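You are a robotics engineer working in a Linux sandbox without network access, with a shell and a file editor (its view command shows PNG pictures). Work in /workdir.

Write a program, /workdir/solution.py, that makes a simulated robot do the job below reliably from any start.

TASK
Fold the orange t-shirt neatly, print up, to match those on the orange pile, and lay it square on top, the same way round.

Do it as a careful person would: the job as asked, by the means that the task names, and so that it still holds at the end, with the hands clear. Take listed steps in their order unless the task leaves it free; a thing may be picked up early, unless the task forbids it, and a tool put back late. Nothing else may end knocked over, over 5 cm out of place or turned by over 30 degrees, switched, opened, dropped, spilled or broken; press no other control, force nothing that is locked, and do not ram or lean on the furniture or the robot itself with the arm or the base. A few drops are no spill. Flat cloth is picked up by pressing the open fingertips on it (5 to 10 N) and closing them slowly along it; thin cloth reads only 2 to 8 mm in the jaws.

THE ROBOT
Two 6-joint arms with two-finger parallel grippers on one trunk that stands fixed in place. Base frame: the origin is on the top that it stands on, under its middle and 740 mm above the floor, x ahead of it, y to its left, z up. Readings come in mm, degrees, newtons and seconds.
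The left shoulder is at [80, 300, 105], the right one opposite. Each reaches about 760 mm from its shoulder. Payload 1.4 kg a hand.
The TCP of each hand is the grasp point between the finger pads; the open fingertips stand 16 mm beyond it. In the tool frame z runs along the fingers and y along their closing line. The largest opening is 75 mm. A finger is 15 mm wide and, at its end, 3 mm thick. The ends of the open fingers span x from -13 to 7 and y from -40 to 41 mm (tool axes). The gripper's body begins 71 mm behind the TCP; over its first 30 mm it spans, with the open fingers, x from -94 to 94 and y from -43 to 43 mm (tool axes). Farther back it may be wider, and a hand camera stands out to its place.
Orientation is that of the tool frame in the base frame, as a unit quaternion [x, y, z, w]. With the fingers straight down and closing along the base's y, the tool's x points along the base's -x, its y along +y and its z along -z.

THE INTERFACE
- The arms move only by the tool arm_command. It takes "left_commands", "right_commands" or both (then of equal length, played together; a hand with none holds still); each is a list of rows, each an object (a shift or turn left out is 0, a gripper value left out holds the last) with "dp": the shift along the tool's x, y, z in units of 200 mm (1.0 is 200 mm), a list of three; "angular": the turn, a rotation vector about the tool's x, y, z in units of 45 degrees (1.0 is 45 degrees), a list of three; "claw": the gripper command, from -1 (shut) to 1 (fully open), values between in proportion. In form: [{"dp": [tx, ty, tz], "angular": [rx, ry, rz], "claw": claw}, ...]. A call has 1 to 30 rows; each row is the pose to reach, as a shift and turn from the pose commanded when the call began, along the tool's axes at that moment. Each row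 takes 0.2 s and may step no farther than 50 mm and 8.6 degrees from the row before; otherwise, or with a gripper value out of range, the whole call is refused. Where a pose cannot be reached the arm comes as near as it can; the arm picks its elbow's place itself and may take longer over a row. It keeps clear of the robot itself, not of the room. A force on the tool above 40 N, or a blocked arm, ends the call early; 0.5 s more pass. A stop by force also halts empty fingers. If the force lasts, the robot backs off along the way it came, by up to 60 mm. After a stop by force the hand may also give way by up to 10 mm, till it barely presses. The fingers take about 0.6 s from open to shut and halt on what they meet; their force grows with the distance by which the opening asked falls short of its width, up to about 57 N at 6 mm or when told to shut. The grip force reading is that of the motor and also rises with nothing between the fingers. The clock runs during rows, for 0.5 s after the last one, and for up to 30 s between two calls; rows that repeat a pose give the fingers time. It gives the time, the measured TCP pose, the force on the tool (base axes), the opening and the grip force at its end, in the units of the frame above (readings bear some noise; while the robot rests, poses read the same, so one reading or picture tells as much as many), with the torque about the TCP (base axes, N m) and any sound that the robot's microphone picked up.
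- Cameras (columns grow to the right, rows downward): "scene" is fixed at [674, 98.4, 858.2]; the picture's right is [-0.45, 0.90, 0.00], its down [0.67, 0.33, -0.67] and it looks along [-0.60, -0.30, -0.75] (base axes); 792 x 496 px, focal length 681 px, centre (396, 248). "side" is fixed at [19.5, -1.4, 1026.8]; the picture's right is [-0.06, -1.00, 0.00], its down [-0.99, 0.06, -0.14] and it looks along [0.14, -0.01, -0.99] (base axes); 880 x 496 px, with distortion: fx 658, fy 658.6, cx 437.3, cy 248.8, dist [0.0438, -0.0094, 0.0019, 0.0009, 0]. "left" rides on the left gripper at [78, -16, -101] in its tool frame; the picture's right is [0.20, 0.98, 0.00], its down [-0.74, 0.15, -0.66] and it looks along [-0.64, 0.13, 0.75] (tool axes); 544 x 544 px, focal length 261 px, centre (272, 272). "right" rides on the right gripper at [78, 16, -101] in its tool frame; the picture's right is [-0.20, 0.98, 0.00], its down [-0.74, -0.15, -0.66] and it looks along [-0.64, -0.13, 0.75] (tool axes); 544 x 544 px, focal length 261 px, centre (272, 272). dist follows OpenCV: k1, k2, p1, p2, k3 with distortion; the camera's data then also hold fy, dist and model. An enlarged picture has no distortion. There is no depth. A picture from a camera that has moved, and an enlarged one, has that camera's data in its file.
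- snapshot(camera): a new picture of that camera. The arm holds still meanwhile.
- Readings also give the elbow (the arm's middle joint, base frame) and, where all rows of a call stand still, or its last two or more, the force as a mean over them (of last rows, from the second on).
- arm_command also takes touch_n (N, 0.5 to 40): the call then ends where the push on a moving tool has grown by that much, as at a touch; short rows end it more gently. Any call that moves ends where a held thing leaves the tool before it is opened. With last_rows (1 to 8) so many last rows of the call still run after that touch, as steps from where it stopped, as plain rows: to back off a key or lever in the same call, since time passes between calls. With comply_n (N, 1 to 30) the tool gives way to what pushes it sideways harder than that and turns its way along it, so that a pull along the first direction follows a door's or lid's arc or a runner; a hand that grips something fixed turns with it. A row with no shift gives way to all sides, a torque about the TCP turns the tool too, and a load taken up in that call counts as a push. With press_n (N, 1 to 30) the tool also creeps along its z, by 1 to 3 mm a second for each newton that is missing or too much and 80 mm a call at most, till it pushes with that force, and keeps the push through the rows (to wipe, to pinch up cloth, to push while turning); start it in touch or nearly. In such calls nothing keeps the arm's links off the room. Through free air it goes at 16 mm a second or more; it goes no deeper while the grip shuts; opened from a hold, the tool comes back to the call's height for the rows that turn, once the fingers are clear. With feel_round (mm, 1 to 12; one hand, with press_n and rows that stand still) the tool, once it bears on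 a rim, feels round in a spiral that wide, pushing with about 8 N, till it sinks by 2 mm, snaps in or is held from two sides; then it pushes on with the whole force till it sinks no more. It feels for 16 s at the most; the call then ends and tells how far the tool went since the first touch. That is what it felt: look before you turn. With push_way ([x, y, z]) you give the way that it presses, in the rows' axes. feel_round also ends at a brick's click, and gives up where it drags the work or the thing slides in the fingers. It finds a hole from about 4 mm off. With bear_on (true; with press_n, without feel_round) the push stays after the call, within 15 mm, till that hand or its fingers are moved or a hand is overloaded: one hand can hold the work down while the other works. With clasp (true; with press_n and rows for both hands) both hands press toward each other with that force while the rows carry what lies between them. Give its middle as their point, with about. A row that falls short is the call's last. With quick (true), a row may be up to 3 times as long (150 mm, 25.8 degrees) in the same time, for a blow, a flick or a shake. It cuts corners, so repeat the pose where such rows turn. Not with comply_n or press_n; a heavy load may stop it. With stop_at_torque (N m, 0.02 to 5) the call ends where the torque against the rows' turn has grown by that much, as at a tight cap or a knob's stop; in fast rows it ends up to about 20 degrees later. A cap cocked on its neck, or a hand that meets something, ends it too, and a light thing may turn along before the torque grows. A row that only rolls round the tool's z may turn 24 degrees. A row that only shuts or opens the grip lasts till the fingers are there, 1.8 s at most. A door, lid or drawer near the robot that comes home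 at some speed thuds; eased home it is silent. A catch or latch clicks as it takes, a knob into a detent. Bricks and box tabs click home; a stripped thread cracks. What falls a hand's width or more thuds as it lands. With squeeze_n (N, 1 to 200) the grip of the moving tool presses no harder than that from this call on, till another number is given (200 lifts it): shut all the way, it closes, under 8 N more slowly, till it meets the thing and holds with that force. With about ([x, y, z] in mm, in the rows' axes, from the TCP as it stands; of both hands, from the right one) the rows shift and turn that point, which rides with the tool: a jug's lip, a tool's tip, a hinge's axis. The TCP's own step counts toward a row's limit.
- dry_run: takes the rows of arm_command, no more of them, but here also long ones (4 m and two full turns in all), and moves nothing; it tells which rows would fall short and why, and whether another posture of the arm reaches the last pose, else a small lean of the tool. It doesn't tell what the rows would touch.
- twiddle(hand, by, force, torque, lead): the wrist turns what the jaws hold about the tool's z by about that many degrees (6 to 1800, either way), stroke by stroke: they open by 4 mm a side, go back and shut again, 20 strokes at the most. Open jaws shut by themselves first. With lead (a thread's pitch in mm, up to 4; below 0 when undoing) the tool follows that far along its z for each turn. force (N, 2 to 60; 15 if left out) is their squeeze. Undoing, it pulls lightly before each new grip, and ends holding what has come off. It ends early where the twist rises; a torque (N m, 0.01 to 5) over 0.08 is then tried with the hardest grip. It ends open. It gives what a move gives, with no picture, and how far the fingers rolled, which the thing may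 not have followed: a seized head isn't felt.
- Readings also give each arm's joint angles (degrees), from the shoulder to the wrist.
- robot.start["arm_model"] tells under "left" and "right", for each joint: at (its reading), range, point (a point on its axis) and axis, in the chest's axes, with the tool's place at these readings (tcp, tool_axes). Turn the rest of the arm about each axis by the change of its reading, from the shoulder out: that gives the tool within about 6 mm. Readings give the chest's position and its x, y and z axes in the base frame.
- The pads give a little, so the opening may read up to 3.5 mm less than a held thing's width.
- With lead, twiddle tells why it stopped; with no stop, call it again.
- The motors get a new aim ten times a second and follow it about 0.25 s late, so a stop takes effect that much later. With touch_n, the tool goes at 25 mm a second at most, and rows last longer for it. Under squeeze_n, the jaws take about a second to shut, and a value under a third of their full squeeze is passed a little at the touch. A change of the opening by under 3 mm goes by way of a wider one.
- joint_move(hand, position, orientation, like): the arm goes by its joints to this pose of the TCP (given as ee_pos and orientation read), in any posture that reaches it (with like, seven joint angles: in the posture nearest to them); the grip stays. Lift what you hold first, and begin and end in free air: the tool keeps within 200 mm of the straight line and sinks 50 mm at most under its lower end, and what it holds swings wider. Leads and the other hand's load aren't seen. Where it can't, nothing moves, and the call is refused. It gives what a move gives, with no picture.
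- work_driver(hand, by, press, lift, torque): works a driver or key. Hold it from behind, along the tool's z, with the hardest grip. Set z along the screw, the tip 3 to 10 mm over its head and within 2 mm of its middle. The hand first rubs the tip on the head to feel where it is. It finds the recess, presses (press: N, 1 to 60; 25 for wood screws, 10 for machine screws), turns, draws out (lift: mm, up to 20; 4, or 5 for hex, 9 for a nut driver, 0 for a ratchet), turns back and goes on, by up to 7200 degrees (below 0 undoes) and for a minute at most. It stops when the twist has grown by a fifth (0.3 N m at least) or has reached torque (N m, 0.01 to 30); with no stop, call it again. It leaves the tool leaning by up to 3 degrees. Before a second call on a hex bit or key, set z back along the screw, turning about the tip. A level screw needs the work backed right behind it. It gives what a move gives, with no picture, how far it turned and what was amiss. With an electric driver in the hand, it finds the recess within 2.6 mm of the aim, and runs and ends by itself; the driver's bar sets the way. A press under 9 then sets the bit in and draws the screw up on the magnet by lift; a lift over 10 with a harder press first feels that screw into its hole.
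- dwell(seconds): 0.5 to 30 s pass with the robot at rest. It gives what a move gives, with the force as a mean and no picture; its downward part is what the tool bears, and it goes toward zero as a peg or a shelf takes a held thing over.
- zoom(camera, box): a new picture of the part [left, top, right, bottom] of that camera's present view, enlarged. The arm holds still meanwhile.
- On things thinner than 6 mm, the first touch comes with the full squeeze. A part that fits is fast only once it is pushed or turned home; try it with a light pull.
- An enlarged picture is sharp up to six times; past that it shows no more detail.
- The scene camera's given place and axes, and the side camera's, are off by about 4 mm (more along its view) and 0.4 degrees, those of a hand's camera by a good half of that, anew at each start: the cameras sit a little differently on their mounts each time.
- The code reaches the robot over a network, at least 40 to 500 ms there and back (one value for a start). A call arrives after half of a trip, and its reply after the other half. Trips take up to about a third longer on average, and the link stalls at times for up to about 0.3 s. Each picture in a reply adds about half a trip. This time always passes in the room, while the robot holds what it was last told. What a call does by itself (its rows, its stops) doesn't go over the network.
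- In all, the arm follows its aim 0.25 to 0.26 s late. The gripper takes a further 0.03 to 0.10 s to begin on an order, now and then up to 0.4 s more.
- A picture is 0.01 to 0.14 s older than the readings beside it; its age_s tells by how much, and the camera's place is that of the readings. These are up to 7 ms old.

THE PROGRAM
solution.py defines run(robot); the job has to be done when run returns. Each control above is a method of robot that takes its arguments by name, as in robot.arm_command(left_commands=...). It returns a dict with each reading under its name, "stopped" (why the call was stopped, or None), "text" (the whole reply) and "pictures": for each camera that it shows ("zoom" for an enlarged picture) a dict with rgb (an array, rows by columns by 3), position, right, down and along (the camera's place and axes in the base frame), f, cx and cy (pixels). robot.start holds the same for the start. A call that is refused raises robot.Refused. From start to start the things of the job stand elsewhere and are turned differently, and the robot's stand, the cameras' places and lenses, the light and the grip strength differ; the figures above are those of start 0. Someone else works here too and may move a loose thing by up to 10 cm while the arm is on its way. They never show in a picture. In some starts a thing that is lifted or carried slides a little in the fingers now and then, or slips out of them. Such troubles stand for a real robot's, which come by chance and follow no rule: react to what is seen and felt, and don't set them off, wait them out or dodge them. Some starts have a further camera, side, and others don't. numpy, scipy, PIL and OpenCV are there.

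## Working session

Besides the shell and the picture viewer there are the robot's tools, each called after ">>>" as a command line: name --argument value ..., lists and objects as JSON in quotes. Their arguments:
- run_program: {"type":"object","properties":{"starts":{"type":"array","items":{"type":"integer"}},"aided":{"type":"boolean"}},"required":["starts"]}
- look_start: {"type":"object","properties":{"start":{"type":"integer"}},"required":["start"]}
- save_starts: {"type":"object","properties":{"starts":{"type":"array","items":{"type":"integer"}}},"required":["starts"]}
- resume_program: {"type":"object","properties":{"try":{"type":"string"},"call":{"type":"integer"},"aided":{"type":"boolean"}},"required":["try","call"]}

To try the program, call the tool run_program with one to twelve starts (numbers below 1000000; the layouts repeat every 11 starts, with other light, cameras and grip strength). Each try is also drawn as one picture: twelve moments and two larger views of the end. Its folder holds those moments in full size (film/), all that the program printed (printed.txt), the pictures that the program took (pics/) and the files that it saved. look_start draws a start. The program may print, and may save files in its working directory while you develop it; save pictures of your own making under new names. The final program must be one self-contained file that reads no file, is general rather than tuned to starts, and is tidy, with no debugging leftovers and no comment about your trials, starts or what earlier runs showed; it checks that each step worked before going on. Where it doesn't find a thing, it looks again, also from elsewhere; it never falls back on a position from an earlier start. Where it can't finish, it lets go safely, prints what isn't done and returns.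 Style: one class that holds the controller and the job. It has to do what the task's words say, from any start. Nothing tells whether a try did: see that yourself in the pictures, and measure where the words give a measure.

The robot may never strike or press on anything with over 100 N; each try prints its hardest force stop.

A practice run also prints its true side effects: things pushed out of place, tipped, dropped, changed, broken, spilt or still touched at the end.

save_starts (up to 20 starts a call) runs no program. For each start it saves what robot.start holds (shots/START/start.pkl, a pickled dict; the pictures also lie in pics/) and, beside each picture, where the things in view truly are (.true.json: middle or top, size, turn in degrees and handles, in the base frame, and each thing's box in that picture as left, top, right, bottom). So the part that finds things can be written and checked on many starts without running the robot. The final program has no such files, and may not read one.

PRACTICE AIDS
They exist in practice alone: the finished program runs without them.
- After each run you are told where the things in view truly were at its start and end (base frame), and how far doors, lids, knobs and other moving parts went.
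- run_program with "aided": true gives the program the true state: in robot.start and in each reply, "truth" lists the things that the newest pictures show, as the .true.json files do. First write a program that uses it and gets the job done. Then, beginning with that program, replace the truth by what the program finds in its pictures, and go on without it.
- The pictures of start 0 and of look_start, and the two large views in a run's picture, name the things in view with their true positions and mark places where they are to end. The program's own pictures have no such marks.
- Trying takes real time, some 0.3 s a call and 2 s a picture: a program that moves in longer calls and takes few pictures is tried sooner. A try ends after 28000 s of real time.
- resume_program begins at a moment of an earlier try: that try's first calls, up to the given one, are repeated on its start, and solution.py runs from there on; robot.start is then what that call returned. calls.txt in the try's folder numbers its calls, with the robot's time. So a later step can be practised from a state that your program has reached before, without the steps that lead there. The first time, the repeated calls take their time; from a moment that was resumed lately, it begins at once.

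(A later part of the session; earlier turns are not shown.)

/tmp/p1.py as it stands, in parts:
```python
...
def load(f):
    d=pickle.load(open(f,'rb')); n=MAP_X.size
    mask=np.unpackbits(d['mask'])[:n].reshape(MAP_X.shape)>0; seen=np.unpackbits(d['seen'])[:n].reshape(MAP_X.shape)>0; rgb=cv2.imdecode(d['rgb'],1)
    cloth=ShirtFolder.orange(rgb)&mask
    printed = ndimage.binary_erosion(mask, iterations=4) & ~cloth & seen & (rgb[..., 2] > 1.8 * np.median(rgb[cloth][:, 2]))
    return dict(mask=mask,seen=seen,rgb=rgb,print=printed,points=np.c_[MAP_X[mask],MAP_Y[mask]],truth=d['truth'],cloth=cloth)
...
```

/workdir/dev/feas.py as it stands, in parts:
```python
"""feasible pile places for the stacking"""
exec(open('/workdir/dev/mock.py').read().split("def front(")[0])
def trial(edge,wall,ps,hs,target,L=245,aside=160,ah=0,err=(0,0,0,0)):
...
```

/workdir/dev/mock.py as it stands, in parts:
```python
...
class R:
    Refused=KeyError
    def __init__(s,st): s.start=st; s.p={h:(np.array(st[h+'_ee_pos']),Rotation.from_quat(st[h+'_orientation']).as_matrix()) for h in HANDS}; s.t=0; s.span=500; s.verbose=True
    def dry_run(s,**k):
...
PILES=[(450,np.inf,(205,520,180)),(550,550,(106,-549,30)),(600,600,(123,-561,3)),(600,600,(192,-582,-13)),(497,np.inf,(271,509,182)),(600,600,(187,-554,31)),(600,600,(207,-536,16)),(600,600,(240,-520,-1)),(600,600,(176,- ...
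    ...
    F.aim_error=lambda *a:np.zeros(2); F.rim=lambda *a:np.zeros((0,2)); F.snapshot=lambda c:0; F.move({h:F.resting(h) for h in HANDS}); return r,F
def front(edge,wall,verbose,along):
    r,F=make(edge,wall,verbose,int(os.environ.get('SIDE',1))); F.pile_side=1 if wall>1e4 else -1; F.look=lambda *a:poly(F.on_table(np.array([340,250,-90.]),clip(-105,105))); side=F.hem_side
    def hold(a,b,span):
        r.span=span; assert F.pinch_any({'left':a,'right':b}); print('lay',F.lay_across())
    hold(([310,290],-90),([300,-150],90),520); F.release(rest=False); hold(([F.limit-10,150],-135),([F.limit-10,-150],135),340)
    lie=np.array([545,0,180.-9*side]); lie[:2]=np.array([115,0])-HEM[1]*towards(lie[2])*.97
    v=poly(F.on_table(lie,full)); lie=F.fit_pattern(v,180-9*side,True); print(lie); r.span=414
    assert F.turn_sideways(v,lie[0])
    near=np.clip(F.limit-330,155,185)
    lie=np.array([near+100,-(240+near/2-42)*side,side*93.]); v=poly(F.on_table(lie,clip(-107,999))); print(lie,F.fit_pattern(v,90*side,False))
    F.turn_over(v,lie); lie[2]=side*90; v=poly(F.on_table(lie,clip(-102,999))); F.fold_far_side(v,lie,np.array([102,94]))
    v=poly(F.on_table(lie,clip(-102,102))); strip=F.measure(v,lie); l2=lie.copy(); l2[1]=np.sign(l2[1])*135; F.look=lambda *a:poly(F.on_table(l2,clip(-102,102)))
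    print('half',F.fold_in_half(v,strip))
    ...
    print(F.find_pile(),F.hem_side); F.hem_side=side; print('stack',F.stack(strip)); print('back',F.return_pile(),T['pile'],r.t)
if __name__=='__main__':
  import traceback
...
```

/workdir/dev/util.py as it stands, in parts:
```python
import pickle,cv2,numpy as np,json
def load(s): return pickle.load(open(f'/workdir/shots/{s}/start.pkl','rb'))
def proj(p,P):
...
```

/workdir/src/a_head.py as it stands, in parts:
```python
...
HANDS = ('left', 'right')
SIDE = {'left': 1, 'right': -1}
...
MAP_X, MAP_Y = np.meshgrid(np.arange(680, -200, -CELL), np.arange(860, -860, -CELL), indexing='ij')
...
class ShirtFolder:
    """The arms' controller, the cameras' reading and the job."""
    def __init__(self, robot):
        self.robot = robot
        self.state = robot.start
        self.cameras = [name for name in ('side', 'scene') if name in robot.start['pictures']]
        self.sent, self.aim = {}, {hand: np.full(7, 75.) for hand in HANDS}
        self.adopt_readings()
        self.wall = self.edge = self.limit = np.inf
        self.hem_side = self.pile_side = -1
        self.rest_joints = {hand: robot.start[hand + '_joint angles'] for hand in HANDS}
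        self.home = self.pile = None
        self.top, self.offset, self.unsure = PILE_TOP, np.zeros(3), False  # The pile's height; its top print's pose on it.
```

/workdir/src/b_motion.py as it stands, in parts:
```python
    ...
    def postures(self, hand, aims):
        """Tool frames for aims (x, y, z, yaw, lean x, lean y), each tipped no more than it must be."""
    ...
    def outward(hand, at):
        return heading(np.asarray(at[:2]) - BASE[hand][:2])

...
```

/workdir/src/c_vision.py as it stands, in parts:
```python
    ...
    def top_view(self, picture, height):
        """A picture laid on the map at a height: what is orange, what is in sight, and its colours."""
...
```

```bash
cd /workdir && for s in 38 43 39 41 42; do echo == $s; grep -E "route|push |located|NOTE target" runs/036_start$s/log.txt | sed '/NOTE target/q' | cut -c1-130; done
```

```text
== 38
   located [190.0, -550.0, 30.2] slabs [[193, -545, 28], [187, -554, 31]]
   route [316.0, -175.0, 30.2]
   push 44 155 skew 13 lean 5 from [190.0, -550.0, 30.2]
#274 push/push 1 t=502/3338 r[65, -670, 35] F[0, 4, -2] w75.1 
#275 push/push 3 t=504/3338 r[91, -640, 35] F[-1, -6, 0] w75.1 
#276 push/push 3 t=505/3340 r[118, -613, 32] F[-1, -6, 0] w75.1 
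#277 push/push 3 t=506/3341 r[145, -589, 32] F[-1, -5, 1] w75.1 
#278 push/push 3 t=507/3342 r[176, -560, 33] F[-1, -6, 2] w75.1 
#279 push/push 3 t=509/3343 r[206, -538, 34] F[0, -5, 2] w75.1 
#280 push/push 3 t=510/3344 r[185, -559, 103] F[1, 0, -1] w75.1 
   located [304.3, -461.9, 31.0] slabs [[304, -465, 29], [304, -467, 31]]
   route [316.0, -175.0, 30.2]
   push 37 97 skew 6 lean 5 from [304.3, -461.9, 31.0]
#289 push/push 1 t=524/3352 r[169, -561, 23] F[0, 1, -2] w75.1 
#290 push/push 4 t=526/3353 r[204, -537, 31] F[0, -4, 0] w75.1 
#291 push/push 4 t=527/3355 r[240, -511, 29] F[1, -5, 0] w75.1 
#292 push/push 4 t=528/3356 r[277, -482, 30] F[1, -4, 1] w75.1 
#293 push/push 3 t=530/3357 r[257, -505, 103] F[2, 0, -1] w75.1 
   located [376.9, -411.8, 35.3] slabs [[383, -416, 31], [382, -418, 33]]
   route [316.0, -175.0, 30.2]
   push 106 134 skew -19 lean 0 from [376.9, -411.8, 35.3]
#302 push/push 1 t=543/3364 r[423, -562, 35] F[-5, 5, -1] w75.1 
#303 push/push 3 t=544/3365 r[403, -520, 28] F[6, -5, 1] w75.1 
#304 push/push 3 t=546/3367 r[397, -480, 30] F[6, -4, 2] w75.1 
#305 push/push 3 t=547/3368 r[388, -441, 28] F[5, -4, 2] w75.1 
#306 push/push 3 t=548/3369 r[374, -397, 25] F[6, -2, 1] w75.1 
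#307 push/push 3 t=549/3370 r[386, -425, 102] F[0, 1, -2] w75.1 
   located [328.1, -289.3, 36.7] slabs [[332, -296, 34], [330, -291, 38]]
   route [316.0, -175.0, 30.2]
   push 99 114 skew -27 lean 5 from [328.1, -289.3, 36.7]
#316 push/push 1 t=563/3377 r[351, -447, 23] F[-1, 2, -2] w75.1 
#317 push/push 3 t=564/3378 r[345, -413, 27] F[4, -4, 1] w75.1 
#318 push/push 3 t=565/3379 r[346, -379, 26] F[5, -3, 1] w75.1 
#319 push/push 3 t=566/3380 r[339, -339, 26] F[5, -2, 0] w75.1 
#320 push/push 3 t=568/3382 r[331, -299, 25] F[5, -1, 0] w75.1 
#321 push/push 3 t=569/3382 r[344, -328, 96] F[0, 0, -2] w75.1 
   located [285.7, -192.9, 37.3] slabs [[290, -196, 34], [289, -192, 38]]
   route [316.0, -175.0, 30.2]
   NOTE target [284.2, -190.7, 38.3] 38.3
== 43
   located [173.6, -551.6, 31.6] slabs [[186, -527, 28], [180, -536, 30]]
   route [315.5, -185.0, 31.6]
   push 38 145 skew 6 lean 5 from [173.6, -551.6, 31.6]
#184 push/push 1 t=358/2488 r[41, -655, 33] F[-1, 3, -1] w75.0 
#185 push/push 3 t=360/2489 r[69, -630, 36] F[0, -6, 0] w75.0 
#186 push/push 3 t=361/2490 r[96, -612, 36] F[-1, -5, 1] w75.0 
#187 push/push 3 t=362/2492 r[125, -589, 36] F[-1, -6, 0] w75.0 
#188 push/push 3 t=364/2494 r[153, -569, 38] F[-1, -6, 5] w75.0 
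#189 push/push 3 t=365/2496 r[183, -547, 39] F[-2, -4, 4] w75.0 
#190 push/push 3 t=366/2497 r[162, -568, 106] F[0, 0, -2] w75.0 
   located [284.8, -455.5, 38.8] slabs [[276, -444, 38], [284, -444, 39]]
   route [315.5, -185.0, 31.6]
   push 38 119 skew 0 lean 5 from [284.8, -455.5, 38.8]
#199 push/push 1 t=380/2506 r[152, -558, 28] F[-1, 1, -2] w75.0 
#200 push/push 3 t=382/2507 r[182, -538, 36] F[0, -6, 0] w75.0 
#201 push/push 3 t=383/2509 r[212, -518, 39] F[-3, -6, 8] w75.0 
#202 push/push 3 t=384/2511 r[246, -497, 41] F[-2, -4, 7] w75.0 
#203 push/push 3 t=386/2512 r[277, -472, 41] F[-3, -1, 5] w75.0 
#204 push/push 3 t=387/2514 r[258, -490, 108] F[0, 0, 0] w75.0 
   located [380.3, -381.0, 39.4] slabs [[351, -387, 41], [376, -376, 39]]
   route [315.5, -185.0, 31.6]
   push 107 206 skew -21 lean 5 from [380.3, -381.0, 39.4]
#213 push/push 1 t=400/2522 r[427, -529, 23] F[-4, 2, -2] w75.0 
#214 push/push 3 t=401/2523 r[411, -489, 24] F[7, -6, 0] w75.0 
#215 push/push 3 t=403/2524 r[401, -453, 26] F[6, -3, 0] w75.0 
#216 push/push 3 t=404/2526 r[390, -416, 27] F[6, -3, 0] w75.0 
#217 push/push 3 t=405/2527 r[377, -377, 26] F[5, -3, 0] w75.0 
#218 push/push 3 t=407/2529 r[366, -337, 25] F[5, -1, 0] w75.0 
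#219 push/push 3 t=408/2530 r[355, -297, 26] F[4, -2, 1] w75.0 
#220 push/push 3 t=409/2532 r[371, -325, 95] F[1, 0, -1] w75.0 
   located [288.6, -192.3, 36.8] slabs [[265, -223, 36], [289, -204, 36]]
   route [315.5, -185.0, 31.6]
   NOTE target [288.0, -202.4, 36.5] 36.5
== 39
   located [195.2, -550.9, 19.6] slabs [[217, -523, 13], [207, -536, 16]]
   route [319.1, -160.0, 19.6]
   push 26 172 skew 7 lean 5 from [195.2, -550.9, 19.6]
#153 push/push 1 t=282/2145 r[45, -618, 22] F[0, 3, -1] w74.8 
#154 push/push 3 t=284/2147 r[82, -601, 24] F[-1, -5, 0] w74.8 
#155 push/push 3 t=285/2149 r[120, -584, 28] F[-1, -5, 0] w74.8 
#156 push/push 3 t=286/2151 r[157, -567, 30] F[-2, -4, 2] w74.8 
#157 push/push 3 t=288/2153 r[194, -550, 32] F[0, -6, 4] w74.8 
#158 push/push 3 t=289/2155 r[234, -531, 33] F[-2, -4, 6] w74.8 
#159 push/push 3 t=290/2157 r[209, -550, 103] F[1, 0, 0] w74.8 
   located [358.3, -472.7, 23.0] slabs [[354, -456, 22], [358, -459, 22]]
   route [319.1, -160.0, 19.6]
   push 95 173 skew -17 lean -5 from [358.3, -472.7, 23.0]
#168 push/push 1 t=305/2169 r[375, -621, 27] F[-5, 5, -1] w74.8 
#169 push/push 3 t=306/2170 r[369, -605, 19] F[-4, 7, -1] w74.8 ['stopped in row 3 (right hand): the force on the tool passed its 
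#170 push/push 3 t=308/2171 r[371, -646, 91] F[3, -3, 0] w74.8 
   located [356.5, -472.8, 24.1] slabs [[354, -456, 22], [358, -459, 22]]
   route [319.1, -160.0, 19.6]
   push 95 173 skew -18 lean 0 from [356.5, -472.8, 24.1]
#181 push/push 1 t=324/2185 r[371, -630, 17] F[2, -3, 0] w74.7 
#182 push/push 3 t=325/2186 r[363, -583, 19] F[5, -5, 0] w74.8 
#183 push/push 3 t=327/2187 r[361, -546, 23] F[5, -5, 0] w74.8 
#184 push/push 3 t=328/2189 r[359, -507, 27] F[5, -5, 1] w74.8 
#185 push/push 3 t=330/2191 r[356, -466, 28] F[5, -5, 3] w74.8 
#186 push/push 3 t=331/2193 r[352, -421, 22] F[4, -4, 0] w74.8 
#187 push/push 3 t=332/2194 r[359, -452, 95] F[1, 0, -2] w74.8 
   located [326.3, -311.5, 22.8] slabs [[319, -308, 21], [322, -304, 22]]
   route [319.1, -160.0, 19.6]
   push 95 151 skew -17 lean 5 from [326.3, -311.5, 22.8]
#196 push/push 1 t=346/2206 r[338, -471, 19] F[-2, 3, -2] w74.8 
#197 push/push 3 t=347/2207 r[334, -437, 20] F[4, -4, 0] w74.8 
#198 push/push 3 t=349/2209 r[332, -399, 23] F[4, -4, 0] w74.8 
#199 push/push 3 t=350/2211 r[329, -361, 23] F[4, -3, 0] w74.8 
#200 push/push 3 t=351/2213 r[327, -323, 23] F[6, -3, 0] w74.8 
#201 push/push 3 t=353/2215 r[323, -283, 22] F[5, -2, 1] w74.8 
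#202 push/push 3 t=354/2216 r[332, -314, 94] F[0, 0, -1] w74.8 
   located [292.5, -161.3, 24.4] slabs [[284, -178, 21], [288, -177, 22]]
   route [319.1, -160.0, 19.6]
   NOTE target [285.6, -176.9, 21.9] 21.9
== 41
   located [164.3, -507.3, 20.0] slabs [[186, -492, 14], [176, -505, 17]]
   route [319.0, -175.0, 20.0]
   push 19 124 skew 0 lean 5 from [164.3, -507.3, 20.0]
#140 push/push 1 t=278/1976 r[8, -561, 25] F[0, 2, -2] w75.1 
#141 push/push 3 t=279/1977 r[45, -549, 32] F[-2, -3, 0] w75.1 
#142 push/push 3 t=280/1978 r[81, -540, 33] F[-4, -4, 5] w75.1 
#143 push/push 3 t=282/1981 r[118, -528, 35] F[-4, -4, 5] w75.1 
#144 push/push 3 t=283/1983 r[158, -516, 36] F[-4, -6, 8] w74.8 
#145 push/push 3 t=285/1985 r[133, -528, 103] F[1, 0, -1] w75.1 
   located [274.5, -468.6, 23.4] slabs [[277, -459, 18], [282, -466, 20]]
   route [319.0, -175.0, 20.0]
   push 81 163 skew -31 lean 5 from [274.5, -468.6, 23.4]
#154 push/push 1 t=298/1997 r[252, -635, 28] F[-1, 4, -1] w75.1 
#155 push/push 3 t=299/1998 r[252, -594, 27] F[2, -5, 0] w75.1 
#156 push/push 3 t=301/1999 r[261, -559, 29] F[2, -6, 2] w75.1 
#157 push/push 3 t=302/2002 r[269, -521, 28] F[3, -5, 2] w75.1 
#158 push/push 3 t=304/2004 r[275, -480, 27] F[3, -6, 5] w75.1 
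#159 push/push 3 t=305/2006 r[282, -441, 27] F[2, -4, 0] w74.8 
#160 push/push 3 t=306/2007 r[282, -469, 96] F[1, 0, -2] w75.1 
   located [261.4, -327.4, 25.8] slabs [[259, -329, 19], [265, -324, 23]]
   route [319.0, -175.0, 20.0]
   push 47 120 skew 22 lean 5 from [261.4, -327.4, 25.8]
#169 push/push 1 t=320/2019 r[136, -463, 24] F[0, 0, -2] w75.1 
#170 push/push 3 t=322/2021 r[163, -436, 31] F[-1, -2, 1] w74.8 
#171 push/push 3 t=323/2023 r[181, -412, 35] F[-4, -3, 2] w74.8 
#172 push/push 3 t=325/2025 r[199, -385, 37] F[-6, -5, 10] w74.5 
#173 push/push 3 t=326/2027 r[219, -354, 36] F[-5, -4, 9] w74.8 
#174 push/push 3 t=328/2029 r[233, -371, 104] F[0, 1, 0] w75.1 
   located [338.3, -262.5, 17.1] slabs [[310, -276, 13], [337, -263, 14]]
   route [319.0, -175.0, 20.0]
   push 102 89 skew -4 lean 5 from [338.3, -262.5, 17.1]
#183 push/push 1 t=341/2042 r[370, -411, 20] F[-2, 2, -2] w75.1 
#184 push/push 3 t=342/2044 r[362, -374, 24] F[4, -2, 0] w75.1 
#185 push/push 3 t=344/2046 r[354, -332, 25] F[5, -2, 0] w75.1 
#186 push/push 3 t=345/2048 r[346, -289, 25] F[5, -2, 2] w75.1 
#187 push/push 3 t=346/2049 r[359, -318, 95] F[0, 0, -1] w75.1 
   located [309.2, -169.4, 22.0] slabs [[282, -191, 18], [308, -176, 19]]
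   route [319.0, -175.0, 20.0]
   NOTE target [309.6, -174.7, 18.5] 18.5
== 42
   located [126.0, -559.0, -19.8] slabs [[121, -565, -23], [111, -567, -20]]
   route [330.9, -185.0, -19.8]
   push -19 66 skew 0 lean 5 from [126.0, -559.0, -19.8]
#177 push/push 1 t=338/2553 r[-29, -499, 23] F[1, 0, -3] w74.5 
#178 push/push 3 t=339/2554 r[-1, -516, 32] F[-2, -3, 1] w74.5 
#179 push/push 3 t=340/2555 r[32, -528, 31] F[-3, -3, 0] w74.5 
#180 push/push 3 t=342/2557 r[67, -539, 30] F[-1, -2, 1] w74.5 
#181 push/push 3 t=343/2558 r[36, -538, 102] F[0, 0, -2] w74.5 
   located [184.8, -574.6, -15.2] slabs [[175, -584, -21], [171, -585, -17]]
   route [330.9, -185.0, -19.8]
   push 70 228 skew -4 lean 5 from [184.8, -574.6, -15.2]
#190 push/push 1 t=355/2582 r[133, -720, 34] F[0, 8, -1] w74.5 
#191 push/push 4 t=356/2586 r[144, -675, 28] F[0, -8, 0] w74.5 
#192 push/push 4 t=357/2592 r[160, -636, 29] F[0, -6, 0] w74.5 
#193 push/push 4 t=359/2599 r[175, -598, 33] F[0, -7, 2] w74.5 
#194 push/push 4 t=360/2606 r[192, -558, 32] F[0, -5, 2] w74.5 
#195 push/push 4 t=361/2614 r[207, -517, 31] F[1, -5, 0] w74.5 
#196 push/push 4 t=363/2622 r[223, -473, 31] F[1, -5, 1] w74.5 
#197 push/push 3 t=364/2627 r[217, -501, 101] F[0, 0, -1] w74.5 
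   located [254.1, -365.3, -16.6] slabs [[253, -380, -18], [253, -373, -17]]
   route [330.9, -185.0, -19.8]
   push 70 195 skew -3 lean 5 from [254.1, -365.3, -16.6]
#206 push/push 1 t=378/2639 r[199, -506, 21] F[-1, 1, -2] w74.5 
#207 push/push 3 t=379/2640 r[213, -475, 30] F[2, -5, 1] w74.5 
#208 push/push 3 t=380/2641 r[229, -445, 30] F[1, -5, 1] w74.5 
#209 push/push 3 t=381/2643 r[245, -407, 28] F[2, -4, 1] w74.5 
#210 push/push 3 t=382/2645 r[259, -368, 28] F[2, -3, 2] w74.5 
#211 push/push 3 t=383/2647 r[273, -330, 29] F[3, -3, 1] w74.5 
#212 push/push 3 t=384/2650 r[283, -290, 29] F[1, -2, 1] w74.5 
#213 push/push 3 t=386/2652 r[280, -319, 103] F[0, 0, -1] w74.5 
   located [325.0, -191.3, -17.9] slabs [[330, -198, -20], [330, -191, -18]]
   route [330.9, -185.0, -19.8]
   NOTE target [333.0, -193.4, -17.6] -17.6
```

```bash
cd /workdir && cat > dev/cover.py <<'EOF'
exec(open('/workdir/dev/mock.py').read().split("def front(")[0])
def put(F,h,at,lean=(0,0)):
    aim=np.r_[at,F.outward(h,at),lean,45]; A=F.postures(h,aim[None])[0]
    F.state={**F.state,h+'_ee_pos':aim[:3],h+'_orientation':Rotation.from_matrix(A).as_quat()}
def seen(F,st,c):
    p=dict(st['pictures'][c]); p['rgb']=np.full_like(p['rgb'],128); return F.top_view(p,5)[1]
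if __name__=='__main__':
  T=[]
  for s in range(40):
    st=pickle.load(open(f'/workdir/shots/{s}/start.pkl','rb')); F=ShirtFolder(R(st)); edge,F.wall,pile=PILES[s%11]; F.pile_side=np.sign(pile[1])
    area=(MAP_X>130)&(MAP_X<min(edge+20,560))&(np.abs(MAP_Y)<290); P=(np.abs(MAP_X-325)<150)&(np.abs(MAP_Y-F.pile_side*150)<165)
    o=[]
    for h in HANDS: put(F,h,[320,345*SIDE[h],360])
    a,b=seen(F,st,'side'),seen(F,st,'scene'); o+=[a[area].mean(),b[area].mean(),(a|b)[area].mean(),a[P].mean()]
    for at in([320,300,150],[240,340,300],[170,480,310],[60,520,310]):
        for h in HANDS: put(F,h,np.array(at)*[1,SIDE[h],1])
        a2,b2=seen(F,st,'side'),seen(F,st,'scene'); o+=[-1,b2[area].mean(),(a2|b2)[area].mean(),(a|b|a2|b2)[area].mean()]
    print('%2d'%s,' '.join('|' if v<0 else '%3d'%(100*v) for v in o))
EOF
python3 dev/cover.py
```

```text
 0  91  62 100  98 |  62 100 100 |  62 100 100 |  62 100 100 |  62 100 100
 1 100  25 100 100 |  58 100 100 |  58 100 100 |  94 100 100 | 100 100 100
 2 100  44 100 100 |  36  99 100 |  39 100 100 |  27 100 100 |   8  99 100
 3 100  23 100 100 |  44 100 100 |  21 100 100 |  59 100 100 |  97 100 100
 4 100  31 100 100 |  61  99 100 |  53 100 100 |  92 100 100 |  99 100 100
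 5 100  57 100 100 |  62  99 100 |  44 100 100 |  37 100 100 |  45 100 100
 6  99  36 100 100 |  43 100 100 |  22 100 100 |   8 100 100 |   9 100 100
 7 100  59 100 100 |  19  99 100 |  43 100 100 |  11 100 100 |  16 100 100
 8 100  33 100 100 |  60 100 100 |  69 100 100 |  99 100 100 | 100 100 100
 9 100  37 100 100 |  46 100 100 |  22 100 100 |  11 100 100 |  11 100 100
10 100  45 100 100 |  56  99 100 |  44 100 100 |  55 100 100 |  74 100 100
11 100  35 100 100 |  45 100 100 |  20 100 100 |   8 100 100 |  19 100 100
12  13  51  52  18 |  62  66  71 |  60  64  69 |  80  87  90 |  90  95  96
13 100  44 100 100 |  59 100 100 |  33 100 100 |  51 100 100 |  70 100 100
14 100  41 100 100 |  57 100 100 |  30 100 100 |  50 100 100 |  71 100 100
15 100  60 100 100 |  60  99 100 |  60 100 100 |  60 100 100 |  60 100 100
16 100  35 100 100 |  33 100 100 |  20 100 100 |   6 100 100 |  58 100 100
17 100  37 100 100 |  33 100 100 |  26 100 100 |   7 100 100 |   4 100 100
18 100  32 100 100 |  41 100 100 |  17 100 100 |   5 100 100 |  51 100 100
19 100  50 100 100 |  35 100 100 |  47 100 100 |  47 100 100 |  88  99 100
20  85  18  85  72 |  49 100 100 |  26  96  96 |  72 100 100 |  98 100 100
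21 100  48 100 100 |  61  99 100 |  68 100 100 |  88 100 100 | 100 100 100
22 100  39 100 100 |  38 100 100 |  33 100 100 |  15 100 100 |   0 100 100
23 100  43 100 100 |  61 100 100 |  77 100 100 | 100 100 100 | 100 100 100
24 100  53 100 100 |  66 100 100 |  49 100 100 |  69 100 100 |  80 100 100
25  99  37 100 100 |  61 100 100 |  70 100 100 |  99 100 100 | 100 100 100
26 100  38 100 100 |  33 100 100 |  29 100 100 |  12 100 100 |   0 100 100
27 100  49 100 100 |  21  99 100 |  30 100 100 |   5 100 100 |  47  99 100
28  99  18  99  99 |  49 100 100 |  29  99  99 |  74 100 100 |  99 100 100
29  40  39  59  36 |  29  45  64 |  26  46  62 |   5  43  61 |  18  55  66
30  86  37  97 100 |  30  94  97 |  25  96  97 |  30  86  97 |  92  97  97
31  84  21  92  70 |  57 100 100 |  49 100 100 |  89 100 100 |  99 100 100
32  99  48  99 100 |  55  99  99 |  32  99  99 |  27  99  99 |  31  99  99
33  70  38  84  95 |  56  76  85 |  23  74  84 |  45  74  87 |  74  93  99
34 100  80 100 100 |  80 100 100 |  80 100 100 |  78 100 100 |  79 100 100
35 100  68 100 100 |  21  99 100 |  42 100 100 |  12 100 100 |  86 100 100
36 100  56 100 100 |  62 100 100 |  43 100 100 |  36 100 100 |  44 100 100
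37   7  48  48   0 |  61  63  69 |  68  72  74 |  91  97  97 | 100 100 100
38  88  55  97 100 |  61  97  97 |  35  96  97 |  44  97  97 |  48  96  97
39 100  46 100 100 |  27 100 100 |  30 100 100 |   6 100 100 |  29 100 100
```

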